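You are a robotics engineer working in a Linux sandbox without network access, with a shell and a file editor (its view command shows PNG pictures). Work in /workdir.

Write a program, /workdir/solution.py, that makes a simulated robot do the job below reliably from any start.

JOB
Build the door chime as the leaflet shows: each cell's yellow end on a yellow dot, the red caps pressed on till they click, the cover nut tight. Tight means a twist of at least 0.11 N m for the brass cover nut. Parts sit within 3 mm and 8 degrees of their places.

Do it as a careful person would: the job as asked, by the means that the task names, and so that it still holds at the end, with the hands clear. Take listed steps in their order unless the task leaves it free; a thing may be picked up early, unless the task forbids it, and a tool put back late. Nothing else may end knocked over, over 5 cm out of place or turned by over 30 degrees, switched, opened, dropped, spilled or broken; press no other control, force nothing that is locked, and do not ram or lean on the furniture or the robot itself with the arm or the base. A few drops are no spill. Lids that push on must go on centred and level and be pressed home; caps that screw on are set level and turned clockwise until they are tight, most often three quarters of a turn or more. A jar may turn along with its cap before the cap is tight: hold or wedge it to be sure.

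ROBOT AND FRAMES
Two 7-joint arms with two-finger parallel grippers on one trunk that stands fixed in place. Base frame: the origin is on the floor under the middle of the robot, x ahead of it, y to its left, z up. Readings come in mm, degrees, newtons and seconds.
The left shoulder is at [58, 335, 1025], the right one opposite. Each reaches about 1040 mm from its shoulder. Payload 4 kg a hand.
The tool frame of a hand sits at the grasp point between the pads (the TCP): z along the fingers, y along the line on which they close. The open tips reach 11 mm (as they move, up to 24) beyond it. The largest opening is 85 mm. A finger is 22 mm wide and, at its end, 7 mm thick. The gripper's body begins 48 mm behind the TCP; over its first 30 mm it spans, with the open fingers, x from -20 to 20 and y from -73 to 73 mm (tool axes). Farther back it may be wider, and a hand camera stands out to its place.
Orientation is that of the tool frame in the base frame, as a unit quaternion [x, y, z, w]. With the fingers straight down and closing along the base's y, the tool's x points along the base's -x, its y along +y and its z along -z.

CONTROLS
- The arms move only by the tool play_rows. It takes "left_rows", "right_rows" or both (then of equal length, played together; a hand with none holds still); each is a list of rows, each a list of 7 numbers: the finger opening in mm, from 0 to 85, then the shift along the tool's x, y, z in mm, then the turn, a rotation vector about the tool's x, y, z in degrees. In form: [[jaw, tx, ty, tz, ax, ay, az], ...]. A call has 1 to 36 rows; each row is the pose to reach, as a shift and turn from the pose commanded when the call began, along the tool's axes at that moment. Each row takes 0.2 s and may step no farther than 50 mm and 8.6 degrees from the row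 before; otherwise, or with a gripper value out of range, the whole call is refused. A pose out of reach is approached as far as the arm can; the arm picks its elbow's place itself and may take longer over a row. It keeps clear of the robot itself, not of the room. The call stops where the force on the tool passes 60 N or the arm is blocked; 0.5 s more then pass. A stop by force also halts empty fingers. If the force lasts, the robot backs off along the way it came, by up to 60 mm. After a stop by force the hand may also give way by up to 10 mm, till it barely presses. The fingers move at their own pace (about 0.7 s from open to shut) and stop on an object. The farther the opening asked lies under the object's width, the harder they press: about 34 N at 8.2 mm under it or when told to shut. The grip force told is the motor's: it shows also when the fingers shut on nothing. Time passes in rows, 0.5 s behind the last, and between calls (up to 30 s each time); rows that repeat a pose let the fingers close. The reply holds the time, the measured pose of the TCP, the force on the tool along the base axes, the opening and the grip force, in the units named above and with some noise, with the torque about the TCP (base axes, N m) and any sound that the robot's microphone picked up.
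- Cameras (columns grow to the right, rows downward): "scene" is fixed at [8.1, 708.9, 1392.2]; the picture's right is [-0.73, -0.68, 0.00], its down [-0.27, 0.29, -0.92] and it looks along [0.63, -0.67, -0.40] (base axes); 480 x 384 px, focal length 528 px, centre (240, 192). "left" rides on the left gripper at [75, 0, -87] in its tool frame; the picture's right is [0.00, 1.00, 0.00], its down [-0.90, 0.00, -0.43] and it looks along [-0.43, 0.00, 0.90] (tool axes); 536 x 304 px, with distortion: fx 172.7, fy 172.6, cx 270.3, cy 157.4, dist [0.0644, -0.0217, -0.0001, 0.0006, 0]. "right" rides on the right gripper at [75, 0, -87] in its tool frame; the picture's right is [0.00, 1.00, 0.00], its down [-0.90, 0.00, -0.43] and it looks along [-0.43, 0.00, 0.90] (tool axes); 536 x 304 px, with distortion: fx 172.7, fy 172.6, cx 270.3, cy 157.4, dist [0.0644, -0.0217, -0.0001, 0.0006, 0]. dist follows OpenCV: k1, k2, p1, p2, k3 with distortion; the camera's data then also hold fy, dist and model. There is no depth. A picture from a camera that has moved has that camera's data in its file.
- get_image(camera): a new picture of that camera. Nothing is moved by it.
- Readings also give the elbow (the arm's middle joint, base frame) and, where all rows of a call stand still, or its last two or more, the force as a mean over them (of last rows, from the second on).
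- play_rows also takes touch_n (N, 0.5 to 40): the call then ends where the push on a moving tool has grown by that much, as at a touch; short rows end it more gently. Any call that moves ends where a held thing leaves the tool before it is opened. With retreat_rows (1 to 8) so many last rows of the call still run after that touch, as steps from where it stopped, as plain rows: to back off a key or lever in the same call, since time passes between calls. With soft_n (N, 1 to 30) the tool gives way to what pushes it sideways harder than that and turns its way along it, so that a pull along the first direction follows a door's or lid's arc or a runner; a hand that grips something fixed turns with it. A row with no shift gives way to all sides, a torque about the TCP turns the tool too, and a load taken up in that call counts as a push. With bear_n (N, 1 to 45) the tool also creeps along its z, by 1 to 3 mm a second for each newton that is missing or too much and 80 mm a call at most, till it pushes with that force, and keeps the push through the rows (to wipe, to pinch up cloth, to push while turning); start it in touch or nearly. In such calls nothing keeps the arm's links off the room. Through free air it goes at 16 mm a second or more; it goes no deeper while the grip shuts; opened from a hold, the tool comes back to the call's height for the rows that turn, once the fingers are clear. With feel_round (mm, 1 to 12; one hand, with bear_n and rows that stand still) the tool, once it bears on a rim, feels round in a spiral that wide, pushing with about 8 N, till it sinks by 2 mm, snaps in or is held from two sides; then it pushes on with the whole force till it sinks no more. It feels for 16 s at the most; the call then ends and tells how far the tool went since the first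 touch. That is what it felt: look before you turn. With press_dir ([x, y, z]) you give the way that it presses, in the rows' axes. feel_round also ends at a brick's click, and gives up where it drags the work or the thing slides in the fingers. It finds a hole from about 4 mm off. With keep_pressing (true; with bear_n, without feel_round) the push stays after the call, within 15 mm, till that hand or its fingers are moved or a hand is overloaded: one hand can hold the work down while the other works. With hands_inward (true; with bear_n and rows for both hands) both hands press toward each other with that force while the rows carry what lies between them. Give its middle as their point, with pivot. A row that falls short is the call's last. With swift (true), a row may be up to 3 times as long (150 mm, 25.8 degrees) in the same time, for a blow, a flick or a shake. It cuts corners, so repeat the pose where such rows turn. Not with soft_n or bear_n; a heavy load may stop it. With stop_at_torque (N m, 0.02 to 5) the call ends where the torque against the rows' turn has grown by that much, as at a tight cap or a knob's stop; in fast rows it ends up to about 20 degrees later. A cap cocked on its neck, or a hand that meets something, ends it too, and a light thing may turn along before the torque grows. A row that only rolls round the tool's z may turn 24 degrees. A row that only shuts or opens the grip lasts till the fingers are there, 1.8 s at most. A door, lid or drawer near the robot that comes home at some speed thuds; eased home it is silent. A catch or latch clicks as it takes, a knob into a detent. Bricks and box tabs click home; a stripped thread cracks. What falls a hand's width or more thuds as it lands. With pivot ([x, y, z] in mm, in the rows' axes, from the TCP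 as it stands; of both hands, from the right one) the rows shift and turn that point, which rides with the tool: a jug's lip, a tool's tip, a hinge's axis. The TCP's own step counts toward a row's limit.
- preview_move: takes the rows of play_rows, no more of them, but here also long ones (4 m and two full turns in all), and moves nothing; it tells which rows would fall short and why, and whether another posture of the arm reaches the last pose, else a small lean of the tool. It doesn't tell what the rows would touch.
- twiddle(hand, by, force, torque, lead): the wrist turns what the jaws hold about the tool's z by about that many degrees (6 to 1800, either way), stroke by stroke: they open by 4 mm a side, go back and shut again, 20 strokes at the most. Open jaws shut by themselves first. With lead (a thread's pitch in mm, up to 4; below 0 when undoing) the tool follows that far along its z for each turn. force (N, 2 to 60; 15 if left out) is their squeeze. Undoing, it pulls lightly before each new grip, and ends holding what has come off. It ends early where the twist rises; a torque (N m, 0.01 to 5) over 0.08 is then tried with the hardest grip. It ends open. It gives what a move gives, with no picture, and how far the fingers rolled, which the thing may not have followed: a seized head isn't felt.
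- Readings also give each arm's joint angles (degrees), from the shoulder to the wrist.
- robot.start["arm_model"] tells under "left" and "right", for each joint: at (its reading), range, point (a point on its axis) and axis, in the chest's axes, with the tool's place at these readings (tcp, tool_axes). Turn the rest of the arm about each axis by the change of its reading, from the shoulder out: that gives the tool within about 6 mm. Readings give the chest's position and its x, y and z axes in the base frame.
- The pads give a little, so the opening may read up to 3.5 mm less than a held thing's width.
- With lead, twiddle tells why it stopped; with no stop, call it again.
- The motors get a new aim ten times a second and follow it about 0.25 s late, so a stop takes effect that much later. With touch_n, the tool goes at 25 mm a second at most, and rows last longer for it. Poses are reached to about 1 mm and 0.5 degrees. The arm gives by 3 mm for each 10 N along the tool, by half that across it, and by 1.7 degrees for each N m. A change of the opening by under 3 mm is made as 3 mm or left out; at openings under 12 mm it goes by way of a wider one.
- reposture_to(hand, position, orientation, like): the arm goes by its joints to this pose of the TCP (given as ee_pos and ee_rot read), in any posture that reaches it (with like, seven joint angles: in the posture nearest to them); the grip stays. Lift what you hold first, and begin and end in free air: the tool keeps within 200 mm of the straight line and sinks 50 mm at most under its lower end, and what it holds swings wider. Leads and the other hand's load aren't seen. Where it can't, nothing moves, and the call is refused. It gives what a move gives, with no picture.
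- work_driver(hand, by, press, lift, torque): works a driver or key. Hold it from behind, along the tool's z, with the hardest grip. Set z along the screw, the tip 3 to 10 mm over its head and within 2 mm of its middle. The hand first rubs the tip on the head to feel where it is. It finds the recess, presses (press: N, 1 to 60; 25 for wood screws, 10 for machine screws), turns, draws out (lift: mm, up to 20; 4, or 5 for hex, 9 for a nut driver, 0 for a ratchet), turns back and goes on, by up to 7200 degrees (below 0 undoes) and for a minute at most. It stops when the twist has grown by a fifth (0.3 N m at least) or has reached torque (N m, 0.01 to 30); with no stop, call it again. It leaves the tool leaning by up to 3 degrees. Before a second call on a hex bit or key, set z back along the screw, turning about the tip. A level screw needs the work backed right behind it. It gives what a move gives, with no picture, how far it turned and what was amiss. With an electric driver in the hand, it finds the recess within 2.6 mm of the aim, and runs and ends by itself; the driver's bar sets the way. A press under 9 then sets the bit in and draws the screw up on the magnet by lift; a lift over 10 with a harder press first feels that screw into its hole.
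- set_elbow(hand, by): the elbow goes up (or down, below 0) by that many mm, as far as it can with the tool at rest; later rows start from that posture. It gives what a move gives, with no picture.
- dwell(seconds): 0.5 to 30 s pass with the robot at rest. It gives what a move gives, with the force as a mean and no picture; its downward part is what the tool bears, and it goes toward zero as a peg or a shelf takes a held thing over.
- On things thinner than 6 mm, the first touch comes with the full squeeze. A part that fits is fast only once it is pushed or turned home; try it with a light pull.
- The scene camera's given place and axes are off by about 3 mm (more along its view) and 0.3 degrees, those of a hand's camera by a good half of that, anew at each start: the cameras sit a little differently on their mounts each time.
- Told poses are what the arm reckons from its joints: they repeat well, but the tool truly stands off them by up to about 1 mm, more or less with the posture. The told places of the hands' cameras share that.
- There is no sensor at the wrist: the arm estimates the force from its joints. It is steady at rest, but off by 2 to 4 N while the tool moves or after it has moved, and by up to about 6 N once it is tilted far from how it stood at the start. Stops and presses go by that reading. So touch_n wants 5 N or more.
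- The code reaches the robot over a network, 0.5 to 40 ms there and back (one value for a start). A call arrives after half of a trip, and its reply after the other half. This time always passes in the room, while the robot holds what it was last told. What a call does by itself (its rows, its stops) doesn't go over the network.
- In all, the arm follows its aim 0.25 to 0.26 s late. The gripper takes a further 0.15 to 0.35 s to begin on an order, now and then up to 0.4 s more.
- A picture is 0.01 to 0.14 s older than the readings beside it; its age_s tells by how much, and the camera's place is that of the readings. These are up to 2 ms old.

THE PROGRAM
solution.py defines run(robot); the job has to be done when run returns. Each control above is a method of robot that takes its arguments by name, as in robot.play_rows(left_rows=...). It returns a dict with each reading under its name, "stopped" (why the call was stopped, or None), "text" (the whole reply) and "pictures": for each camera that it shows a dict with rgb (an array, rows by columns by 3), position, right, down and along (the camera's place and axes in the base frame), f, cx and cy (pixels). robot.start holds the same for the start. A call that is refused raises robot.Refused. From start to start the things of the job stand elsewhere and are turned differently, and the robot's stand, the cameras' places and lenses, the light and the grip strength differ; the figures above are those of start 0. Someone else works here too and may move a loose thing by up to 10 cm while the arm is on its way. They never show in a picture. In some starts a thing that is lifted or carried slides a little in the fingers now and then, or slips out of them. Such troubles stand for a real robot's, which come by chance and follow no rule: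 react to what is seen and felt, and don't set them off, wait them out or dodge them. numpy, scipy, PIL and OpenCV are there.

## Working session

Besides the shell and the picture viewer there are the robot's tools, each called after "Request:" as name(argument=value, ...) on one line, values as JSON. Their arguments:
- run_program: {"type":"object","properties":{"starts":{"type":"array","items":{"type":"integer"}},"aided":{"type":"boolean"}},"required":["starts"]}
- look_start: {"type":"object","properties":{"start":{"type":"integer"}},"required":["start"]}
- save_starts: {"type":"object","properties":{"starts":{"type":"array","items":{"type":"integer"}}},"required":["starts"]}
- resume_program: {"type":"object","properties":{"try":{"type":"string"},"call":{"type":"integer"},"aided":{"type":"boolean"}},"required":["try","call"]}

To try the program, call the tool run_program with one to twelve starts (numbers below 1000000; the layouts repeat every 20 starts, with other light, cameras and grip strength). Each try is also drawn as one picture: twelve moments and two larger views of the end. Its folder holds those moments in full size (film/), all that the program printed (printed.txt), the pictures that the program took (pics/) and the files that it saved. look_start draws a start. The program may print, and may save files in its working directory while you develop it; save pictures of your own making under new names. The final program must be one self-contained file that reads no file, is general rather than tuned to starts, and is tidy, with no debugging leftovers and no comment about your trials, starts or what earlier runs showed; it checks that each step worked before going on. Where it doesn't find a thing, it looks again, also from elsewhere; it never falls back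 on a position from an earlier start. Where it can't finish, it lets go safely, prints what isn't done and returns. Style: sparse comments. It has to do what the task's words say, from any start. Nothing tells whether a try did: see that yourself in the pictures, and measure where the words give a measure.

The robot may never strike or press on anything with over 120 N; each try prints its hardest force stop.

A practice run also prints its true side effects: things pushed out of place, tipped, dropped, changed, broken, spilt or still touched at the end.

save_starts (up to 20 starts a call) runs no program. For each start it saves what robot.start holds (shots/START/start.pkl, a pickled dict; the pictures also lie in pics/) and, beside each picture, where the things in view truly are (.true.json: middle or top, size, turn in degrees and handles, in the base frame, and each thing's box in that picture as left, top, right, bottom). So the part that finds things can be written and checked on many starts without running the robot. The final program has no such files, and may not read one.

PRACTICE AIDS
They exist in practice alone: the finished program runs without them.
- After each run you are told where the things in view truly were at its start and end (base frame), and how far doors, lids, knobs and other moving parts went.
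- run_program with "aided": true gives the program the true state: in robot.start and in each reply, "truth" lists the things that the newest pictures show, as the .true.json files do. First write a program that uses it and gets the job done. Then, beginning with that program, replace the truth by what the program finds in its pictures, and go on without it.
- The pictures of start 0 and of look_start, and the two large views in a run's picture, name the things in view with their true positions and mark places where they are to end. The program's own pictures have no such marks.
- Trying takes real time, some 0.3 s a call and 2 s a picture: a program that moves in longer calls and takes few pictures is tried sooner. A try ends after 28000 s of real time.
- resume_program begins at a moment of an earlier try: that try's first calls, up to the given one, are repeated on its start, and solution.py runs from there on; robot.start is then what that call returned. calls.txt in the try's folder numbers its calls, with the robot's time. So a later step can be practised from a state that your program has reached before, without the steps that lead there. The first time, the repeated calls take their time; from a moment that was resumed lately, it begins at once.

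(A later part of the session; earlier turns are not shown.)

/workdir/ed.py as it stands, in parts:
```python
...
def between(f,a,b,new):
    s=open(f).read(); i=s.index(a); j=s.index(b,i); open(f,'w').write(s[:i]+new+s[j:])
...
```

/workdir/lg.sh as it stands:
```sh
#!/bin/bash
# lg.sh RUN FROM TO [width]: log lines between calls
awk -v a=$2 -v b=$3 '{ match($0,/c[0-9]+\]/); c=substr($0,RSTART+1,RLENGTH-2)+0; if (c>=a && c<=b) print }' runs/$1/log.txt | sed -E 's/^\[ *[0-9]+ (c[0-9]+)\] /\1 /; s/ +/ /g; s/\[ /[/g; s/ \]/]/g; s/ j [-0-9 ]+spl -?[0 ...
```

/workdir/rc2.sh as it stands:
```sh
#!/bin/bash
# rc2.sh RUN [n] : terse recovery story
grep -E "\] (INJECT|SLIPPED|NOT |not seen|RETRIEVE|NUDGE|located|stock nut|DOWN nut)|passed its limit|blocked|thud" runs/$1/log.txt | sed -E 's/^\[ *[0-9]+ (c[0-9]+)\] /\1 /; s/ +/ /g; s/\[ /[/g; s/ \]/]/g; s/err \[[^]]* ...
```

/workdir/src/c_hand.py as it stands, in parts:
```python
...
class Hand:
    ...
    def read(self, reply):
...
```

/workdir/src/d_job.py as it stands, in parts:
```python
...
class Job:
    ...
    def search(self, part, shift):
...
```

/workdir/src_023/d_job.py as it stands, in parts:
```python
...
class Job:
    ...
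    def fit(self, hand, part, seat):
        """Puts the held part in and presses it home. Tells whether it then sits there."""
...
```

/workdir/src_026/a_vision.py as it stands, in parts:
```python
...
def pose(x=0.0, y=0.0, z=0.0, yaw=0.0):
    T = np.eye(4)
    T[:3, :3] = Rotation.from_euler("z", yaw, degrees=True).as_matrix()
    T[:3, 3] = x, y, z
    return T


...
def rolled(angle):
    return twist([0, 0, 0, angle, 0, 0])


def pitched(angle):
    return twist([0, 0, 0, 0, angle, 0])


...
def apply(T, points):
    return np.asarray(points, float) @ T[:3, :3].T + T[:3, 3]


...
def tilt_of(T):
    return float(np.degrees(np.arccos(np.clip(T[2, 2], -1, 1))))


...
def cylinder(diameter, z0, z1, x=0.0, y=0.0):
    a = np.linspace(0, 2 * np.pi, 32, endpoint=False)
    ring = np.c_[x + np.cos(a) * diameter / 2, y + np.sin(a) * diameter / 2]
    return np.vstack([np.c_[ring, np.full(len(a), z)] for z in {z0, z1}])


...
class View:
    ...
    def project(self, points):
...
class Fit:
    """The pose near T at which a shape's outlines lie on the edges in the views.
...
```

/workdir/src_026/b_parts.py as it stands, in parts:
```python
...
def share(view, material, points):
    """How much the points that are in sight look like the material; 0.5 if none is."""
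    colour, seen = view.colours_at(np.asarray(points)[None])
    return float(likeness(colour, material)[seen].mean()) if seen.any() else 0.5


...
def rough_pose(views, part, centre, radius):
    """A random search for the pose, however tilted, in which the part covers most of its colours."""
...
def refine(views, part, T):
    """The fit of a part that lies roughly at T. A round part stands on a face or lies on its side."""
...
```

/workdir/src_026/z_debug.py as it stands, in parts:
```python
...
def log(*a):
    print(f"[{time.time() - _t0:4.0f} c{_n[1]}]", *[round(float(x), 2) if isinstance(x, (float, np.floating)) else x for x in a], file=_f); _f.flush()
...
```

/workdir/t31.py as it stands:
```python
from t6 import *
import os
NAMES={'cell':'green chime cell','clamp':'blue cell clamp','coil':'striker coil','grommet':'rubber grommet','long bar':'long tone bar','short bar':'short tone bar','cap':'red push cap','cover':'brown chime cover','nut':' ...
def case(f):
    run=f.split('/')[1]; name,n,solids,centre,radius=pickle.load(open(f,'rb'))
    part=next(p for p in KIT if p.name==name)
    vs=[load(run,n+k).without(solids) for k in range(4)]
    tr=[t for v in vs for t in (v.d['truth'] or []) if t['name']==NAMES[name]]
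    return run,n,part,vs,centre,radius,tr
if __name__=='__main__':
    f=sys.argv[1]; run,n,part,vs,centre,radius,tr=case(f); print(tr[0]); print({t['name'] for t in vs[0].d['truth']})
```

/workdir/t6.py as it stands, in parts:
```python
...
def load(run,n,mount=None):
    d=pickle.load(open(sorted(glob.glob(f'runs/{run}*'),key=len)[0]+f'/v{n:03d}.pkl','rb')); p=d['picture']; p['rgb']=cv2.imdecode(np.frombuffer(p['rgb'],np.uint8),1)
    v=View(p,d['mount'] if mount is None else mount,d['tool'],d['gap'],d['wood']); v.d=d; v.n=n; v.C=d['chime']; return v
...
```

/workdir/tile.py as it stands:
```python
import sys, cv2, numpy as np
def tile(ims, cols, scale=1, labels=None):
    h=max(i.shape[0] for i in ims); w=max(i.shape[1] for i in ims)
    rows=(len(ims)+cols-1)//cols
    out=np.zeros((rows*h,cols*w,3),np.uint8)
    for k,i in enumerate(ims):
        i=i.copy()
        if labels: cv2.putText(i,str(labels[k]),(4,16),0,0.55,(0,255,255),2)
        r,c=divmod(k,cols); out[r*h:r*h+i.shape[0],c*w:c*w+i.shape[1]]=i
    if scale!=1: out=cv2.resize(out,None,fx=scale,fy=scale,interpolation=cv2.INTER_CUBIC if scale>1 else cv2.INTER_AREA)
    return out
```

```bash
cd /workdir; for s in 44 45 46 47 48 49 50 51 52 53 54 55; do echo "== $s"; ./rc2.sh 030_start$s 36 | sed 's/^c[0-9]* stock nut [^|]*|//'; done; ./lg.sh 030_start46 268 290 190 | grep -v "view "
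```

```text
== 44
c413 DOWN nut 0 [0.31 0.95 -0.7] [0.3 2.8 2.]|
== 45
c419 DOWN nut 0 [0.89 0.42 -0.9] [-0.8 0.5 1.7]|
== 46
c83 loc 0.54 0.7 138 [467 185 916] 0.57|c275 loc 0.18 0.33 17 [541 529 910] 90|c285 l at [-386 210 107] yaw -163 tilt 9.4  F [-0.83 -4.49 5.2] gap 23 0.1 j 2 49 35 42 -27 103 4 sp|c286 l at [-385 208. 111] yaw -163 tilt 10  F [0.38 -3.3 2.2] gap 23 0.0 j 1 50 35 40 -27 106 3 spl |
== 47
c437 DOWN nut 0 [0.9 -0.08 -0.9] [0.1 -0.6 1.1]|
== 48
c84 loc 0.57 0.75 151 [575 223 916] 3.18|THUD|c103 not seen|
== 49
c429 DOWN nut 0 [0.16 -0.06 -0.9] [0.7 -1.7 1.9]|
== 50
c430 loc 0.66 0.54 52 [620 -383 915] 94|c430 R 2.46 w22 t4.0 tip73|c448 loc 0.6 0.89 153 [477. 140 911] 178|c448 R 10 w22 t4.0 tip73|c467 loc 0.32 0.56 54 [481 143 915] 78|c467 R 12 w22 t4.0 tip73|c487 loc 0.52 0.85 147 [479 140 911] 179|c487 R 10 w22 t4.0 tip73|c506 loc 0.34 0.53 48 [480 143 916.] 74|c506 R 12 w22 t4.0 tip73|c526 loc 0.51 0.85 147 [478 141 911] 179|c526 R 10 w22 t4.0 tip73|c545 loc 0.35 0.58 52 [481 146 913] 82|c545 R 15 w22 t4.0 tip73|c561 loc 0.37 0.64 60 [486 144 914] 77|c561 R 14 w22 t4.0 tip73|c580 loc 0.53 0.87 149 [476 139 911] 178|c580 R 9.82 w22 t4.0 tip73|c599 loc 0.4 0.47 43 [481 140 916] 70|c599 R 50 w22 t4.0 tip0.0|c618 loc 0.39 0.47 42 [488 141 913] 72|c618 R 51 w22 t4.0 tip0.0|c637 loc 0.45 0.63 58 [487 142 914] 76|c637 R 52 w22 t4.0 tip0.0|c655 loc 0.31 0.52 47 [488 141 915] 74|c655 R 11 w22 t4.0 tip73|c674 loc 0.54 0.84 145 [475 140 911] 179|c674 R 9.96 w22 t4.0 tip73|
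== 51
c417 DOWN nut 0 [0.23 -0.01 -0.8] [1. -1.2 -0.6]|
== 52
c426 DOWN nut 0 [0.18 0.38 -1.1] [1.5 -2.5 7.6]|
== 53
c274 NOT HOME 14|c282 loc 0.48 0.93 81 [528 -74 940] 5.0|c287 NOT HOME 17|c287 R 0.0 w14 t1.5 tip0.0|c302 loc 0.32 0.9 72 [528 -75 922] 0.49|c472 DOWN nut 0 [0.12 -0.19 -0.9] [-0.4 -3. -0.3]|
== 54
c428 DOWN nut 0 [0.79 -0.22 -0.5] [-0.7 0. 1.3]|
== 55
c290 loc 0.78 0.67 431 [498 -228 915] 0.71|c393 loc 0.28 0.87 73 [551 242 916] 90|c401 loc 0.34 0.78 66 [552 242 916] 89|c401 R 42 w12 t1.5 tip0.0|c418 loc 0.33 0.94 78 [467 190 911] 90|c418 R 3.94 w14 t1.5 tip73|c436 loc 0.39 0.96 77 [468 175 910] 1.03|c495 DOWN nut 0 [0.62 0.47 -0.6] [0.4 -1.8 2.6]|
c268 l at [-387.71 42.01 105.5] yaw -52 tilt 0.3 err [-0.19 2.16 2.1] F [-0.5 0.4 1.4] gap 85.2 0.0 
c270 l at [-385.18 61.39 104.3] yaw -141 tilt 0.2 err [-0.28 0.49 0.9] F [-1. 0.61 0.6] gap 85.2 0.1 
c272 l at [-364.3 58.46 104.2] yaw 128 tilt 0.2 err [-0.45 0.17 0.8] F [-0.79 0.81 1.5] gap 85.2 0.2 
c274 l at [-366.54 37.17 103.7] yaw 38 tilt 0.2 err [-0.07 -0.07 0.3] F [-0.7 0.6 1.] gap 85.2 0.1 
c275 located grommet 0.18 0.33 17 [541.79 529.33 910.91] 90.84
c276 l at [-166.52 -7.82 130.3] yaw 7 tilt 0.3 err [-0.3 0.13 0.4] F [-1. 0.01 1.9] gap 85.2 0.0 
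c278 l at [-336.02 -6.13 129.6] yaw 33 tilt 0.1 err [0.2 0.19 -0.3] F [-0.99 1.91 1.2] gap 85.2 0.0 
c280 l at [-414.71 135.28 169.8] yaw 41 tilt 24.9 err [0.16 0.83 -0.1] F [-0.1 -0.2 0.4] gap 85.2 0.1 
c282 l at [-255.38 92.76 159.2] yaw 23 tilt 20.1 err [-0.12 -0.16 -0.7] F [-1.3 0.21 0.7] gap 85.2 0.0 
c283 stock grommet [([687.0, 415.0], [1.0])]
c283 plan grommet left 91.58 [-396.11 264.54 -0.] [3.23 0.86 26.8 -11.51 -1.52 -164.63]
c284 l at [-390.96 49.43 98.7] yaw -172 tilt 8.7 err [0.05 0.21 0.15] F [-0.3 0.3 2.1] gap 23.5 0.0 
c285 l at [-386.43 210.1 107.6] yaw -163 tilt 9.4 err [8.32 -60.07 50.38] F [-0.83 -4.49 5.2] gap 23.5 0.1 the left forearm leant on something, up to 28 N | row 8 : the arm was blocked (hand
c286 l at [-385.84 208. 111.2] yaw -163 tilt 10.6 err [8.91 -62.17 53.98] F [0.38 -3.3 2.2] gap 23.5 0.0 {tn: 15} the left forearm leant on something, up to 48 N | row 1 : the arm was blocke
c287 l at [-251.82 9.13 211.6] yaw -180 tilt 0.7 err [-0.8 0.41 1.6] F [-0.6 0.1 1.1] gap 23.5 0.0 {tn: 20} 
c288 l at [-252.12 9.04 212.] yaw -180 tilt 0.8 err [0. 0. 0.] F [0.5 0.3 0.9] gap 23.5 0.1 FOLLOW 
c289 l at [-394.97 219.06 136.1] yaw -165 tilt 2.8 err [-0.22 -51.11 78.88] F [-0.21 -1.5 0.9] gap 23.5 0.0 {tn: 15} row 10 : TOUCH
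c290 l at [-429.11 -19.63 200.4] yaw 48 tilt 0.2 err [0.33 0.5 0.4] F [-1.09 1.51 0.9] gap 23.5 0.0 
```

```bash
cd /workdir && grep -E "c28[56]\]|leaflet" runs/030_start46/log.txt | sed -E 's/ +/ /g' | cut -c1-420; ./lg.sh 030_start46 252 267 150 | grep -v "  view" | head -14; ls runs/030_start46/film runs/030_start46/pics | tail -22 | tr '\n' ' '; grep -E "c28[13]\] +view" runs/030_start46/log.txt
```

```text
[ 100 c47] leaflet -634 -514 104
[ 100 c47] leaflet -334 94 104
[ 712 c285] l at [-386.43 210.1 107.6 ] yaw -163 tilt 9.4 err [ 8.32 -60.07 50.38] F [-0.83 -4.49 5.2 ] gap 23.5 0.1 j 2 49 35 42 -27 103 4 spl -59 the left forearm leant on something, up to 28 N | stopped in row 8 (left hand): the arm was blocked (hand on something outside); the commanded pose is now the measured one
[ 713 c286] l at [-385.84 208. 111.2 ] yaw -163 tilt 10.6 err [ 8.91 -62.17 53.98] F [ 0.38 -3.3 2.2 ] gap 23.5 0.0 j 1 50 35 40 -27 106 3 spl -56 {'touch_n': 15} the left forearm leant on something, up to 48 N | stopped in row 1 (left hand): the arm was blocked (forearm on something outside); the commanded pose is now the measured one
c252 l at [-40.06 -45.43 64.9] yaw 0 tilt 0.3 err [-0.06 -0.43 0.9] F [-0.99 1.11 1.1] gap 8.0 0.0 
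c253 l at [-39.66 -44.83 48.3] yaw 0 tilt 0.2 err [0.34 0.17 7.3] F [-0.61 -0.9 2.4] gap 8.5 0.0 {tn: 8} row 10 : TOUCH
c253 PRESSED grommet 0 0.3 [-0.9 0.6 2.4] 0
c254 l at [-39.46 -44.93 48.] yaw 0 tilt 0.3 err [0.2 -0.1 5.7] F [-2.92 -3.18 14.2] gap 8.5 0.5 
c254 PRESSED grommet 6 0.0 [-3.2 2.9 14.2] 0
c255 l at [-38.86 -45.04 64.4] yaw 0 tilt 0.1 err [0.8 -0.21 0.1] F [-0.8 0.31 0.4] gap 8.0 0.1 
c255 STEP grommet
c255 plan grommet left 63.8 [-361.53 180.15 -0.] [0. 5.4 27.36 -10.21 -10.21 -89.58]
c256 l at [-39.46 -45.33 64.1] yaw 0 tilt 0.1 err [0. 0. 0.] F [-0.19 1.4 1.2] gap 8.0 0.0 FOLLOW 
c257 l at [-239.79 13.46 96.3] yaw 165 tilt 8.0 err [-0.47 1.15 0.4] F [-1.5 0.21 1.2] gap 24.0 0.0 
c258 l at [-365.3 182.87 58.] yaw -90 tilt 12.8 err [-0.08 0.28 0.24] F [-0.59 1.7 0.6] gap 24.0 0.1 
c259 view 42 left hover grommet
c259 seen [58.16 24.6 0. -0. 0. -0.] [1.0, 0.36363636363636365]
c259 plan grommet left 19.0 [-386.08 238.32 0.] [0. 1.67 26.21 -3.14 -3.14 -89.96]
294_left.json 294_left.png 296_left.json 296_left.png 298_left.json 298_left.png 304_left.json 304_left.png 306_left.json 306_left.png 309_left.json 309_left.png 311_left.json 311_left.png 313_left.json 313_left.png 315_left.json 315_left.png 317_left.json 317_left.png 319_left.json 319_left.png [ 702 c281]   view 51 left stray grommet
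[ 704 c283]   view 52 left stray grommet
```

View /workdir/runs/030_start46/film.png

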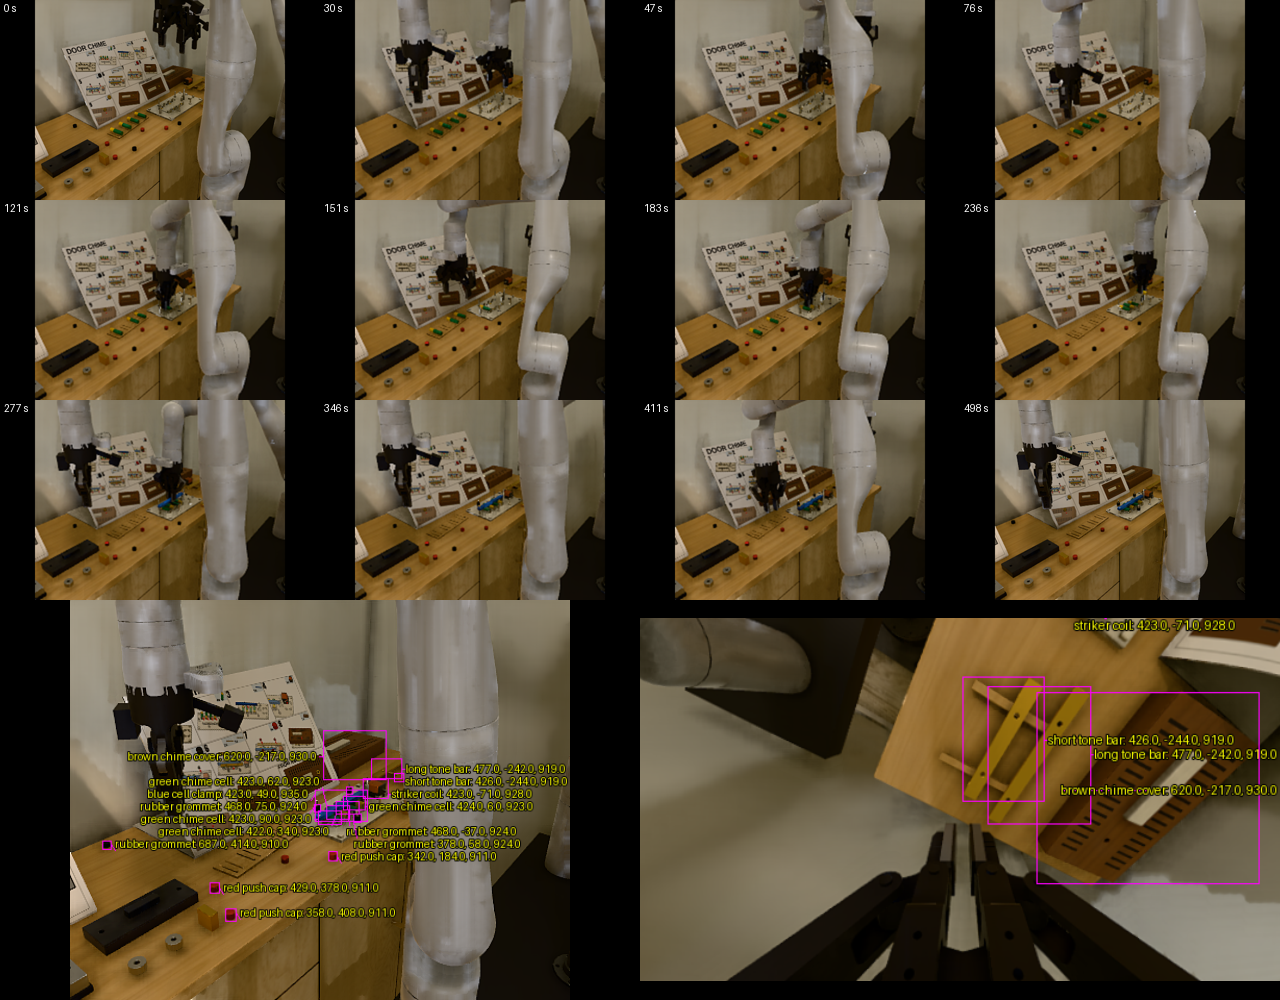

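```bash
cd /workdir && ./lg.sh 030_start46 259 268 230 | cut -c1-230; python3 - <<'E'
from t6 import *
v=load('030_start46',51)
import pickle,cv2,numpy as np
ims=[]
for n in (42,43,51):
    d=pickle.load(open(f'runs/030_start46/v{n:03d}.pkl','rb')); im=cv2.imdecode(np.frombuffer(d['picture']['rgb'],np.uint8),1)[...,::-1]; ims.append(im)
cv2.imwrite('mine/o.png',np.hstack(ims))
E
```

```text
c259 view 42 left hover grommet
c259 seen [58.16 24.6 0. -0. 0. -0.] [1.0, 0.36363636363636365]
c259 plan grommet left 19.0 [-386.08 238.32 0.] [0. 1.67 26.21 -3.14 -3.14 -89.96]
c260 l at [-385.43 241.1 57.] yaw -90 tilt 4.0 err [0.29 0.22 0.39] F [-0.79 1.31 0.8] gap 24.0 0.1 
c261 view 43 left hover grommet
c261 seen [25.53 10.07 0. -0. 0. -0.] [1.0]
c261 plan grommet left 13.35 [-396.13 263.86 0.] [0. 0. 25.5 -0. -0. -90.]
c262 l at [-392.42 257.94 55.5] yaw -90 tilt 2.7 err [1.53 -8.52 -0.4] F [6.22 -28.04 1.8] gap 23.2 0.1 
c263 view 44 left hover grommet
c263 seen [0.24 0.11 0. -0. 0. 0.] [1.0]
c264 l at [-394.6 260.96 51.8] yaw -91 tilt 5.3 err [-0.54 -5.75 13.9] F [1.62 -43.61 5.9] gap 23.5 0.0 
c265 l at [-393.78 263.65 51.5] yaw -90 tilt 7.2 err [0.28 -3.05 26.1] F [1.48 -3.81 2.9] gap 24.0 0.1 {tn: 7} row 2 : TOUCH
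c266 l at [-394.19 262.45 50.8] yaw -90 tilt 6.3 err [-0.41 -1.2 -0.7] F [0.28 -3.3 1.8] gap 24.5 0.0 
c267 l at [-393.89 262.15 78.5] yaw -90 tilt 6.1 err [0.09 -0.9 -2.65] F [-1.23 -4.59 -0.9] gap 24.0 0.1 
c267 SLIPPED grommet
c268 l at [-387.71 42.01 105.5] yaw -52 tilt 0.3 err [-0.19 2.16 2.1] F [-0.5 0.4 1.4] gap 85.2 0.0 
```

View /workdir/mine/o.png

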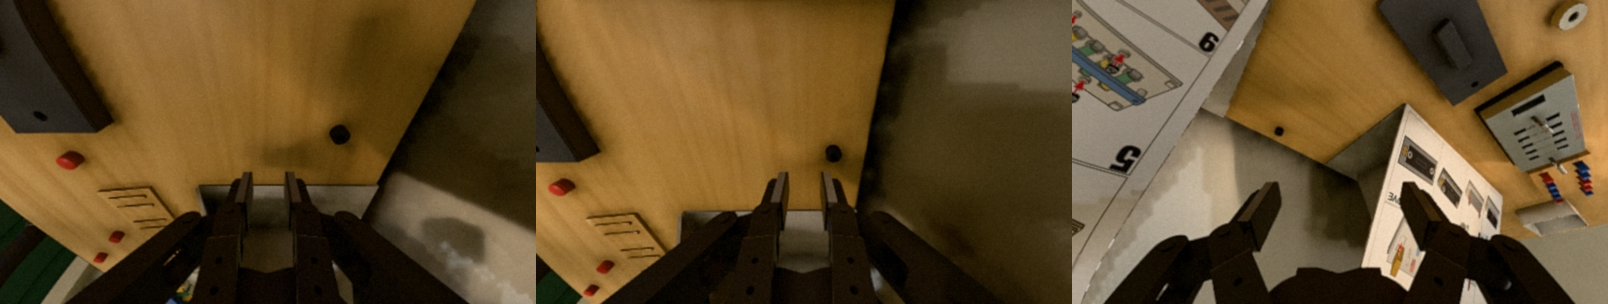

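```bash
cd /workdir && ./lg.sh 030_start48 66 104 175 | cut -c1-175
```

```text
c66 l at [-71.71 0.51 50.9] yaw -0 tilt 0.1 err [0.29 0.51 8.7] F [0.1 0.2 1.1] gap 0.0 23.1 {tn: 8} row 10 : TOUCH
c66 PRESSED cell 0 1.7 [0.2 -0.1 1.1] 0
c67 l at [-71.91 0.41 50.4] yaw -0 tilt 0.4 err [-0.2 -0.1 5.5] F [0.6 -0.3 7.8] gap 0.0 20.1 
c67 PRESSED cell 6 1.2 [-0.3 -0.6 7.8] 0
c68 l at [-71.91 0.61 48.9] yaw -0 tilt 0.4 err [-0. 0.2 4.5] F [-0.29 -2.2 15.8] gap 0.0 19.7 
c68 PRESSED cell 12 -0.3 [-2.2 0.3 15.8] 0
c69 l at [-72.71 -0.09 67.3] yaw -0 tilt 0.1 err [-0.8 -0.5 -5.4] F [0.4 1.1 -0.6] gap 0.0 24.1 
c69 STEP cell
c69 plan cell left 6.02 [-257.71 52.86 5.4] [0. 0. 27.5 0. 0. 0.]
c70 l at [-257.03 53.37 65.7] yaw -1 tilt 0.1 err [0.56 0.23 0.3] F [-0.2 0.3 0.2] gap 24.0 0.1 
c71 view 21 left hover cell
c71 seen [-0.57 1.2 -0. -0. -0. 1.25] [0.765625]
c72 l at [-258.43 52.77 47.1] yaw 0 tilt 0.2 err [0.36 0.19 -0.3] F [-0. 0.2 0.3] gap 24.0 0.1 
c73 l at [-258.63 53.07 32.2] yaw 1 tilt 0.0 err [0.16 0.49 -0.5] F [-1.5 -0.6 0.1] gap 24.0 0.0 {tn: 7} 
c74 l at [-258.53 53.07 32.9] yaw 1 tilt 0.1 err [0.18 0.24 0.45] F [-0.2 -0.2 1.3] gap 14.3 21.2 
c75 l at [-258.93 52.67 44.4] yaw 1 tilt 0.1 err [-0.31 -0.28 -0.27] F [0.5 -0.2 -0.6] gap 14.3 0.0 
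c76 l at [-258.53 52.87 55.3] yaw 1 tilt 0.0 err [-236.03 85.42 -44.66] F [-0.7 -0.2 -0.4] gap 5.9 0.0 row 1 : the held thing left the tool; the commanded pose is now the meas
c76 SLIPPED cell
c77 l at [-253.68 31.68 112.4] yaw 17 tilt 0.3 err [0.27 0.28 0.1] F [-0.7 0.1 1.4] gap 85.3 0.0 
c78 view 22 left stray cell
c79 l at [-244.03 49.6 112.1] yaw 108 tilt 0.3 err [0.22 -0.66 -0.2] F [-1.5 -0.4 0.3] gap 85.3 0.0 
c80 view 23 left stray cell
c81 l at [-263.55 59.86 112.] yaw -162 tilt 0.1 err [-0.45 -0.11 -0.3] F [-0.1 0.4 0.4] gap 85.3 0.1 
c82 view 24 left stray cell
c83 l at [-272.21 41.14 112.1] yaw -72 tilt 0.3 err [0.61 0.03 -0.2] F [-0.1 0.2 -0.2] gap 85.3 0.1 
c84 view 25 left stray cell
c84 located cell 0.57 0.75 151 [575.21 223.8 916.83] 3.18
c84 resting -0.57 3.18 1.38 0.72 True 0.0
c84 plan cell left 6.02 [-259.37 52.12 5.61] [0. 0. 27.5 0. 0. 0.]
c85 l at [-264.91 43.65 102.6] yaw 120 tilt 0.4 err [-0.14 -0.13 -0.03] F [0.4 0.5 -0.5] gap 24.0 0.0 
c86 l at [-259.73 52.37 66.] yaw 1 tilt 0.2 err [-0.48 -0.03 0.4] F [-0.2 -0.2 0.2] gap 24.0 0.0 
c87 view 26 left hover cell
c87 seen [-0.35 0.21 -0. -0. 0. -0.37] [0.78125]
c88 l at [-259.33 52.37 48.1] yaw 0 tilt 0.1 err [0.12 0.32 0.5] F [1.3 1.6 0.3] gap 24.0 0.0 
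c89 l at [-259.33 52.17 32.7] yaw 0 tilt 0.1 err [0.12 0.12 -0.2] F [-0.9 0.4 0.1] gap 24.0 0.1 {tn: 7} 
c90 l at [-259.43 52.17 32.9] yaw 0 tilt 0.1 err [-0.04 0.06 0.1] F [-1.1 0.3 0.6] gap 14.0 20.9 
c91 l at [-259.53 51.97 45.1] yaw 0 tilt 0.2 err [-0.12 -0.17 0.25] F [-0.2 -0.9 -0.4] gap 14.0 20.9 
c92 l at [-88.68 -10.33 99.2] yaw 118 tilt 0.2 err [-66.12 22.22 -0.74] F [-1.5 -0. 0.8] gap 5.9 0.1 row 19 : the held thing left the tool; the commanded pose is now the measu
c92 SLIPPED cell
c93 l at [-89.05 -25.63 112.7] yaw 0 tilt 0.3 err [-0.4 -0.3 0.4] F [-0.5 -0.9 0.6] gap 85.3 0.0 heard: thud
c94 view 27 left stray cell
c95 l at [-73.48 -10.39 111.8] yaw 90 tilt 0.2 err [0.2 -0.1 -0.5] F [-0.7 0.4 -0.6] gap 85.3 0.1 
c96 view 28 left stray cell
c97 l at [-88.82 4.87 112.6] yaw 180 tilt 0.3 err [-0.1 0.2 0.3] F [-0.9 -1. -1.] gap 85.3 0.1 
c98 view 29 left stray cell
c99 l at [-103.28 -10.26 112.7] yaw -90 tilt 0.1 err [0.4 0.1 0.4] F [0.8 0.2 -1.2] gap 85.3 0.0 
c100 view 30 left stray cell
c100 chime [-0.09 -0.74 0.46] 0.87 229 [0.12 0.07 0.05] -0.13
c100 plan cell left 0.03 [-167.49 39.43 5.4] [0. 0. 27.5 0. 0. 180.]
c101 l at [-143.39 21.33 101.7] yaw 103 tilt 0.3 err [-0.48 0.07 -0.48] F [-1.2 0.41 0.8] gap 24.3 0.0 
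c102 l at [-167.19 39.37 65.] yaw -0 tilt 0.3 err [0.15 -0.47 -0.4] F [-1. 0.61 0.] gap 24.3 0.2 
c103 view 31 left hover cell
c103 not seen
c104 l at [-165.38 24.76 112.5] yaw 8 tilt 0.2 err [-0.04 -0.22 0.2] F [-1.3 0.81 0.4] gap 85.3 0.2 
```

```bash
cd /workdir && cat > t50.py <<'E'
import re,glob,numpy as np
for f in sorted(glob.glob('runs/02[02]_start*/log.txt')+glob.glob('runs/030_start*/log.txt')):
    L=open(f).read().splitlines(); org=None; part=None; path=0; last=None
    for i,l in enumerate(L):
        m=re.search(r'\] plan (\D+?) (left|right)',l)
        if m: part=m.group(1); org=None
        m=re.search(r'c(\d+)\] +[lr] at \[([^]]*)\] yaw (\S+).*gap (\S+) (\S+)',l)
        if m:
            p=np.array(m.group(2).split(),float)
            if org is None and 15<float(m.group(5)) and float(m.group(4))>8: org=p
            if 'left the tool' in l and org is not None:
                row=re.search(r'row (\d+)',l).group(1)
                nxt=[re.sub(r' +',' ',x[x.index(']')+2:])[:70] for x in L[i:i+30] if 'located' in x][:1]
                print(f[5:-8],m.group(1),part,'from',org.round(),'at',p.round(),'row',row,'d',int(np.hypot(*(p-org)[:2])),nxt)
E
python3 t50.py; ./lg.sh 030_start50 412 430 150 | grep -v "view "
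```

```text
020_start28 401 cover from [236. 208.  65.] at [236. 186. 138.] row 3 d 22 []
020_start30 201 grommet from [-207.  -21.   24.] at [-206.  -21.   37.] row 2 d 0 []
022_start32 321 short bar from [252. -41.  34.] at [116. -19.  98.] row 7 d 137 []
022_start40 285 short bar from [253. -33.  35.] at [ 79. -10.  99.] row 8 d 175 []
022_start41 427 nut from [378. -31.  28.] at [334. -22. 100.] row 4 d 45 []
030_start46 75 cell from [-169.   44.   33.] at [-169.   45.   58.] row 1 d 0 ['located cell 0.54 0.7 138 [467.41 185.26 916.28] 0.57']
030_start48 76 cell from [-259.   53.   33.] at [-259.   53.   55.] row 1 d 0 ['located cell 0.57 0.75 151 [575.21 223.8 916.83] 3.18']
030_start48 92 cell from [-259.   52.   33.] at [-89. -10.  99.] row 19 d 181 []
030_start50 422 nut from [334.  78.  28.] at [335.  57. 100.] row 4 d 21 ['located nut 0.66 0.54 52 [ 620.53 -383.59 915.66] 94.1']
030_start50 553 nut from [334.  78.  28.] at [-175.  -51.   47.] row 1 d 525 ['located nut 0.37 0.64 60 [486.28 144.4 914.65] 77.28']
030_start55 282 short bar from [248. -24.  34.] at [208. -20.  96.] row 4 d 40 ['located short bar 0.78 0.67 431 [ 498.44 -228.43 915.22] 0.71']
030_start55 385 cap from [-295.  -91.   25.] at [-159.  -32.   97.] row 8 d 148 ['located cap 0.28 0.87 73 [551.95 242.32 916.25] 90.4']
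c412 r at [-4.81 -0.09 83.1] yaw -90 tilt 0.1 err [0.19 -0.09 7.1] F [-0. -0.8 0.3] gap 0.0 29.8 {tn: 8} row 9 : TOUCH
c412 PRESSED cover 0 0.1 [-0.8 0. 0.3] 0
c413 r at [-4.81 0.01 83.1] yaw -90 tilt 0.2 err [0. 0.1 6.] F [2.19 -3.91 8.8] gap 0.0 30.8 
c413 PRESSED cover 6 0.1 [-3.9 -2.2 8.8] 0
c414 r at [-4.81 0.01 83.] yaw -90 tilt 0.4 err [0. 0. 5.9] F [3.58 -6.21 17.7] gap 0.0 30.5 
c414 PRESSED cover 12 0.0 [-6.2 -3.6 17.7] 0
c415 r at [-5.41 0.81 98.5] yaw -90 tilt 0.3 err [-0.6 0.8 -6.6] F [-0.3 0.1 -1.5] gap 0.0 30.5 
c415 STEP nut
c415 plan nut right 0.51 [334.09 79.48 -0.] [0. 0. 27.86 0. 0. -15.]
c416 r at [334.65 78.7 59.6] yaw -15 tilt 0.0 err [0.56 -0.77 -0.26] F [1.3 -0.9 -0.4] gap 32.0 0.1 
c417 seen [-0.7 -0.31 -0. 0. 0. -0.] [0.8076923076923077]
c418 r at [334.24 78.3 42.] yaw -15 tilt 0.1 err [-0.15 -0.47 0.14] F [0.2 -0.6 0.1] gap 32.0 0.1 
c419 r at [334.34 78.2 27.8] yaw -15 tilt 0.0 err [-0.05 -0.57 -0.06] F [0.4 -0.3 0.] gap 32.0 0.0 {tn: 7} 
c420 r at [334.34 78.1 27.8] yaw -15 tilt 0.0 err [-0.03 -0.38 -0.03] F [0.4 -0.4 0.1] gap 22.4 34.1 
c421 r at [334.44 78.2 40.] yaw -15 tilt 0.0 err [0.09 -0.09 0.19] F [0.7 0.1 -1.9] gap 22.4 34.5 
c422 r at [334.57 56.7 99.9] yaw -15 tilt 0.3 err [334.57 16.7 -0.1] F [-0.1 -1.2 -0.9] gap 12.8 0.1 row 4 : the held thing left the tool; the command
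c422 SLIPPED nut
c423 r at [297.89 29.82 105.6] yaw -30 tilt 0.3 err [-0.3 -0.16 0.1] F [0.2 0.1 -0.3] gap 85.1 0.1 
c425 r at [292.75 50.74 105.3] yaw -120 tilt 0.1 err [0.01 0.25 -0.2] F [0.8 -0.5 -0.3] gap 85.1 0.1 
c427 r at [313.37 55.67 105.8] yaw 150 tilt 0.2 err [0.12 -0.26 0.3] F [-0. -0.7 0.6] gap 85.1 0.1 
c429 r at [319. 35.45 105.5] yaw 60 tilt 0.3 err [0.32 0.03 0.] F [0.6 -0.5 -0.1] gap 85.1 0.1 
c430 located nut 0.66 0.54 52 [620.53 -383.59 915.66] 94.1
c430 resting 4.06 94.1 0.94 0.34 True 0.0
c430 RETRIEVE nut 2.46 22 3.0 4.0 -3.5 10.0 73.0 [354.69 95.26 0.06 0. 0. 15.97]
```

```bash
cd /workdir && for r in 026_start1 026_start2 026_start5; do ./rc2.sh $r 50 | sed -E 's/c[0-9]+ stock nut [^|]*\|//g; s/loc [0-9. ]+\[[^]]*\]/loc/g'; done; cat t46.py; sed -n 1,12p t6.py; grep -n "def crop" -A14 t9.py; ls runs/030_start50/i*.pkl | tr '\n' ' '
```

```text
c80 
INJ nut [187 7.59 99]|c91 loc 75|c99 loc 84|c99 R 24 w22 t8.5 tip73|c112 loc 84|c112 R 63 w22 t4.0 tip0.0|c130 loc 71|c130 R 9.12 w22 t4.0 tip73|c136 r at [117 -80 118] yaw -133 tilt 40  F [1.4 -0.29 0.4] gap 22 36 j 82 -30 58 135 19 24 13 spl 2|c137 r at [116 -80 151] yaw -131 tilt 38  F [1.51 -1.39 0.3] gap 22 35 j 79 -30 52 129 18 34 13 spl |c139 r at [139 -69 177] yaw -114 tilt 30  F [1.91 -1.09 1.1] gap 22 35 j 90 -28 68 112 6 57 44 spl 1|c152 loc 70|c152 R 46 w22 t4.0 tip73|c171 loc 0.59|c178 
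INJ nut [-95 -33 100]|c187 loc 2.01|c195 loc 0.31|c195 R 1.0 w22 t4.0 tip0.0|c212 loc 0.53|c219 
INJ nut [-125 -39 99]|c255 
INJ nut [-108 -17 99]|c264 loc 2.79|c264 R 0.0 w22 t4.0 tip0.0|c282 loc 0.76|c296 DOWN nut 0 [-0.16 0.79 -0.8] [-0.2 -1.3 2.2]|
c76 
INJ nut [81 42 99]|c85 loc 0.35|c85 R 0.0 w22 t4.0 tip0.0|c102 loc 1.43|c109 
INJ nut [-135 -39 99]|c118 loc 2.98|c126 loc 1.83|c132 
INJ nut [-113 -19 100]|c141 loc 1.2|c149 loc 1.01|c149 R 0.0 w22 t4.0 tip0.0|c166 loc 2.66|c173 
INJ nut [-74 -7.48 99]|c218 loc 87|c226 loc 95|c226 R 9.22 w22 t4.0 tip73|c244 loc 1.8|c259 DOWN nut 0 [0.14 0.37 -1.3] [2.8 -1.2 0.9]|
c67 loc 6.85|c95 loc 2.71|c105 loc 2.65|c105 R 3.03 w24 t41 tip0.0|c123 loc 0.27|c148 not seen|c157 loc 1.3|c165 loc 0.27|c172 
INJ nut [146 42 99]|c182 loc 0.19|c190 loc 4.84|c196 
INJ nut [54 41 99]|c205 loc 0.85|c205 R 0.0 w22 t4.0 tip0.0|c223 loc 0.84|c230 
INJ nut [-113 -14 99]|c266 
INJ nut [-151 -17 99]|c275 loc 2.48|c289 DOWN nut 0 [0.06 -0.45 -2.1] [0.9 1.7 0.9]|
# t46.py PARTNAME files... : offline locate on inspections
from t31 import *
from multiprocessing import Pool
def log(*a): pass
import t6; t6.log=log
def one(f):
    run,n,part,vs,centre,radius,tr=case(f)
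    if part.name!=sys.argv[1]: return None
    T,c=rough_pose(vs,part,centre,radius); fit=refine(vs,part,T); h=[0,0,part.size[2]/2]
    s=f'{f[5:-4]} cov {c:.2f} tilt {tilt_of(T):3.0f} fit {fit.score:.2f} tilt {tilt_of(fit.pose):3.0f} at {np.round(apply(fit.pose,h)).astype(int)}'
    if tr:
        t=min(tr,key=lambda t:np.linalg.norm(np.array(t['centre'])-apply(T,h)))
        s+=f" true {t['tilt']:3d} d {np.round(apply(T,h)-t['centre']).astype(int)} {np.round(apply(fit.pose,h)-t['centre']).astype(int)}"
    return s.replace('  ',' ')
if __name__=='__main__':
    for s in Pool(2).imap(one,sys.argv[2:]):
        if s: print(s,flush=True)
import glob,pickle,time,sys
for f in sorted(glob.glob('src/[abcd]_*.py')): exec(compile(open(f).read(),f,'exec'))
from tile import tile
np.set_printoptions(precision=2,suppress=True,linewidth=200)
def log(*a): print(*a)
def load(run,n,mount=None):
    d=pickle.load(open(sorted(glob.glob(f'runs/{run}*'),key=len)[0]+f'/v{n:03d}.pkl','rb')); p=d['picture']; p['rgb']=cv2.imdecode(np.frombuffer(p['rgb'],np.uint8),1)
    v=View(p,d['mount'] if mount is None else mount,d['tool'],d['gap'],d['wood']); v.d=d; v.n=n; v.C=d['chime']; return v
def draw(v,items=(),sc=2,reach=1.5,mask=True):
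    im=cv2.resize(v.rgb[...,::-1].astype(np.uint8),None,fx=sc,fy=sc,interpolation=cv2.INTER_CUBIC)
    if mask:
        cs,_=cv2.findContours(cv2.resize(v.clear,None,fx=sc,fy=sc,interpolation=cv2.INTER_NEAREST),cv2.RETR_LIST,cv2.CHAIN_APPROX_NONE); cv2.drawContours(im,cs,-1,(255,0,255),1)
2:def crop(v,items,P,sc=4,w=60,h=45):
3-    im=draw(v,items,sc)[::-1,::-1]; u,r=((v.project(P)+.5)*sc).astype(int); u=np.clip(u,w*sc,im.shape[1]-w*sc); r=np.clip(r,h*sc,im.shape[0]-h*sc)
4-    return np.ascontiguousarray(im[r-h*sc:r+h*sc,u-w*sc:u+w*sc][::-1,::-1])
5-if __name__=='__main__':
6-  ims=[]
7-  for run,n,part,c in [('007_start14',17,CELL,(626,150)),('007_start14',15,CELL,(626,150)),('007_start6',17,CELL,(460,250)),('007_start14',9,COVER,(783,-325)),('007_start14',7,COVER,(783,-325)),('007_start14',9,COIL,(660,-245)),('007_start14',8,COIL,(660,-245)),('007_start6',9,COIL,(520,-225)),('007_start14',9,NUT,(660,-380)),('007_start14',8,NUT,(660,-380)),('007_start6',6,NUT,(332,-52)),('007_start6',2,NUT,(332,-52))]:
8-    v=load(run,n); cs=candidates(v,part,np.r_[c,905.+part.rests[0]],100 if part is CELL else 40); items=[]
9-    for T in cs:
10-        f=lying([v],part,T,4); m=[round(share(v,a,apply(T,p)),2) for a,p in part.marks]
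11-        print(run,n,part.name,T[:2,3],round(yaw_of(T)),m,'->',f.pose[:2,3],round(yaw_of(f.pose)),round(f.score,2))
12-        if all(x>.4 for x in m): items.append((part.shape,f.pose))
13-    P=np.r_[c,915.]; ims.append(crop(v,items,P,w=58))
14-    l=v.rgb.copy(); v.rgb=np.dstack([likeness(v.colour,part.patch[0])*255]*3); ims.append(crop(v,[],P,w=58))
15-  cv2.imwrite('mine/o.png',tile(ims,6,0.7))
runs/030_start50/i055.pkl runs/030_start50/i059.pkl runs/030_start50/i063.pkl runs/030_start50/i067.pkl runs/030_start50/i071.pkl runs/030_start50/i075.pkl runs/030_start50/i079.pkl runs/030_start50/i083.pkl runs/030_start50/i087.pkl runs/030_start50/i091.pkl runs/030_start50/i095.pkl runs/030_start50/i099.pkl runs/030_start50/i103.pkl runs/030_start50/i107.pkl 
```

```bash
cd /workdir && grep -n "def case" -A14 t31.py; cat > t51.py <<'E'
# on-side nut crops with the estimated axis (arrow points to the top)
from t31 import *
import t6
def log(*a): pass
t6.log=log
ims=[]
for f in sys.argv[1:]:
    run,n,part,vs,centre,radius,tr=case('runs/'+f+'.pkl')
    T,c=rough_pose(vs,part,centre,radius); fit=refine(vs,part,T); P=apply(fit.pose,[0,0,7])
    print(f,round(c,2),round(tilt_of(T)),round(tilt_of(fit.pose)),P.round(1))
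    for v in vs:
        sc=7; im=cv2.resize(v.rgb[...,::-1].astype(np.uint8),None,fx=sc,fy=sc,interpolation=cv2.INTER_CUBIC)
        a,b=[tuple(((v.project(apply(fit.pose,[0,0,z]))+.5)*sc).astype(int).tolist()) for z in (7,22)]
        cv2.arrowedLine(im,a,b,(255,0,0),1); w=22*sc
        ims.append(np.ascontiguousarray(im[a[1]-w:a[1]+w,a[0]-w:a[0]+w]))
cv2.imwrite('mine/o.png',tile(ims,4))
E
python3 t51.py 030_start50/i055 030_start50/i063 030_start50/i071
```

```text
4:def case(f):
5-    run=f.split('/')[1]; name,n,solids,centre,radius=pickle.load(open(f,'rb'))
6-    part=next(p for p in KIT if p.name==name)
7-    vs=[load(run,n+k).without(solids) for k in range(4)]
8-    tr=[t for v in vs for t in (v.d['truth'] or []) if t['name']==NAMES[name]]
9-    return run,n,part,vs,centre,radius,tr
10-if __name__=='__main__':
11-    f=sys.argv[1]; run,n,part,vs,centre,radius,tr=case(f); print(tr[0]); print({t['name'] for t in vs[0].d['truth']})
030_start50/i055 0.66 95 94 [ 620.5 -383.6  915.7]
030_start50/i063 0.32 81 79 [481.6 143.9 915.9]
030_start50/i071 0.34 77 75 [480.7 143.4 916. ]
```

View /workdir/mine/o.png

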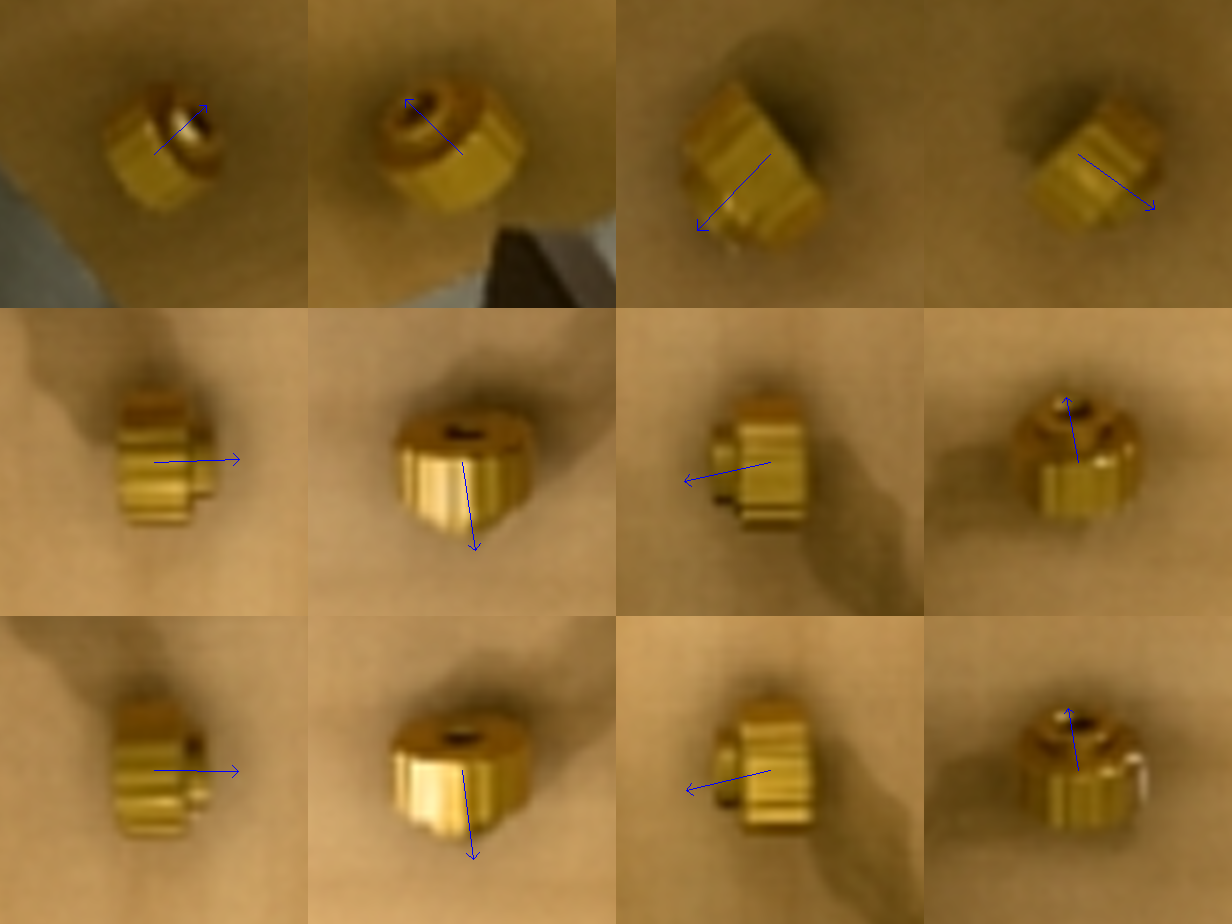

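```bash
cd /workdir && python3 - <<'E'
from ed import *
between(B,'''def refine_nut(views, T):''','''def refine(views, part, T):''','''def boss_side(views, T):
    """For a nut on its side whose rim is centred at T: how much more brass shows beyond its -z face than its +z face."""
    boss = cylinder(10, 6.5, 8)
    boss = boss[boss[:, :2] @ T[2, :2] > 2]
    rays = [(view.eye - T[:3, 3]) / np.linalg.norm(view.eye - T[:3, 3]) for view in views]
    more = [share(view, "brass", apply(T, boss * [1, 1, -1])) - share(view, "brass", apply(T, boss)) for view in views]
    return np.average(more, weights=[np.exp(-(ray @ T[:3, 2] / 0.25) ** 2) for ray in rays])


def refine_nut(views, T):
    """The nut's fit about its middle, from what faces up: its top, its underside and boss, or a strip of its rim."""
    face = pose(*T[:3, 3] + [0, 0, 7 if abs(T[2, 2]) < 0.8 else 5 + 2 * T[2, 2]])
    fits = [Fit(views, [(cylinder(22.3, z, z), "brass"), (cylinder(6, hole, hole), "dark")],
                face @ rolled(flip) @ pose(z=-z), [3, 3, 3, 3, 3, 0], 5) for z, hole, flip in ((7, 7, 0), (-3, -7, 180))]
    if abs(T[2, 2]) < 0.8:
        rim = cylinder(22, -5, 5)
        T = pose(*T[:3, 3], np.degrees(np.arctan2(T[0, 2], -T[1, 2]))) @ rolled(90)
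        fit = Fit(views, [(rim[rim[:, 1] > 5], "brass")], T, [1.5, 1.5, 3, 0, 10, 0], 4)
        log("boss", boss_side(views, fit.pose))  #D
        fit.pose = fit.pose @ pitched(180 * (boss_side(views, fit.pose) < 0)) @ pose(z=-2)
        fits.append(fit)
    return max(fits, key=lambda fit: fit.score)


''')
E
cat ed.py | head -20; grep -n "def rolled" -A3 src/a_vision.py; grep -n "def pitched" -A3 src/a_vision.py;  grep -n "def cylinder" -A5 src/a_vision.py; sed -n '/^def refine_nut/,/^def refine(/p' src/b_parts.py | tail -6
python3 - <<'E'
import glob,pickle,re
out=[]
for f in sorted(glob.glob('runs/02[3-6]_*/i*.pkl')+glob.glob('runs/030_*/i*.pkl')):
    if pickle.load(open(f,'rb'))[0]!='nut': continue
    n=int(f[-7:-4]); L=open(f[:-8]+'log.txt').read()
    m=re.search(r'view %d .*\n(?:.*chime.*\n)?.*located nut (\S+) (\S+) .*\] (\S+)\n'%(n+3),L)
    if m and 45<float(m.group(3))<135 and float(m.group(1))+float(m.group(2))>0.7: out.append(f[5:-4])
print(' '.join(out)); open('side.txt','w').write(' '.join(out))
E
```

```text
def sub(f,a,b):
    s=open(f).read(); assert s.count(a)==1,(f,a,s.count(a)); open(f,'w').write(s.replace(a,b))
def between(f,a,b,new):
    s=open(f).read(); i=s.index(a); j=s.index(b,i); open(f,'w').write(s[:i]+new+s[j:])
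A,B,C,D='src/a_vision.py','src/b_parts.py','src/c_hand.py','src/d_job.py'
35:def rolled(angle):
36-    return twist([0, 0, 0, angle, 0, 0])
37-
38-
39:def pitched(angle):
40-    return twist([0, 0, 0, 0, angle, 0])
41-
42-
85:def cylinder(diameter, z0, z1, x=0.0, y=0.0):
86-    a = np.linspace(0, 2 * np.pi, 32, endpoint=False)
87-    ring = np.c_[x + np.cos(a) * diameter / 2, y + np.sin(a) * diameter / 2]
88-    return np.vstack([np.c_[ring, np.full(len(a), z)] for z in {z0, z1}])
89-
90-
        fit.pose = fit.pose @ pitched(180 * (boss_side(views, fit.pose) < 0)) @ pose(z=-2)
        fits.append(fit)
    return max(fits, key=lambda fit: fit.score)


def refine(views, part, T):
025_start1/i115 025_start1/i124 025_start10/i035 025_start10/i101 025_start10/i114 025_start11/i048 025_start11/i093 025_start11/i125 025_start13/i024 025_start16/i023 025_start2/i064 025_start2/i122 025_start5/i036 025_start7/i044 025_start7/i062 025_start7/i117 025_start7/i121 026_start1/i035 026_start1/i039 026_start10/i033 026_start10/i037 026_start10/i070 026_start2/i071 026_start2/i075 026_start7/i044 026_start7/i048 030_start50/i055 030_start50/i063 030_start50/i071 030_start50/i079 030_start50/i083 030_start50/i091 030_start50/i095 030_start50/i099 030_start50/i103
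```

```bash
cd /workdir && cat > t52.py <<'E'
from t31 import *
import t6
from multiprocessing import Pool
B=[]
def log(*a): B.append(a)
t6.log=log
def one(f):
    run,n,part,vs,centre,radius,tr=case('runs/'+f+'.pkl')
    T,c=rough_pose(vs,part,centre,radius); B.clear(); fit=refine(vs,part,T); P=apply(fit.pose,[0,0,7])
    v=min(vs,key=lambda v:abs((v.eye-P)@fit.pose[:3,2]))
    sc=4; im=cv2.resize(v.rgb[...,::-1].astype(np.uint8),None,fx=sc,fy=sc,interpolation=cv2.INTER_CUBIC)
    a,b=[tuple(((v.project(apply(fit.pose,[0,0,z]))+.5)*sc).astype(int).tolist()) for z in (7,22)]
    cv2.arrowedLine(im,a,b,(255,0,0),1); w=20*sc
    im=cv2.copyMakeBorder(im,w,w,w,w,0)[a[1]:a[1]+2*w,a[0]:a[0]+2*w].copy()
    cv2.putText(im,f"{B[0][1] if B else 0:.2f} c{c:.2f} f{fit.score:.2f}",(2,12),0,.42,(255,255,255)); cv2.putText(im,f"{f[1:].replace('_start','/')} z{P[2]-905:.0f} t{tilt_of(fit.pose):.0f}",(2,156),0,.36,(255,255,255))
    return im
if __name__=='__main__':
    cv2.imwrite('mine/o.png',tile(Pool(2).map(one,open('side.txt').read().split()),9))
E
time python3 t52.py
```

```text
real	0m46.252s
user	1m12.471s
sys	0m3.702s
```

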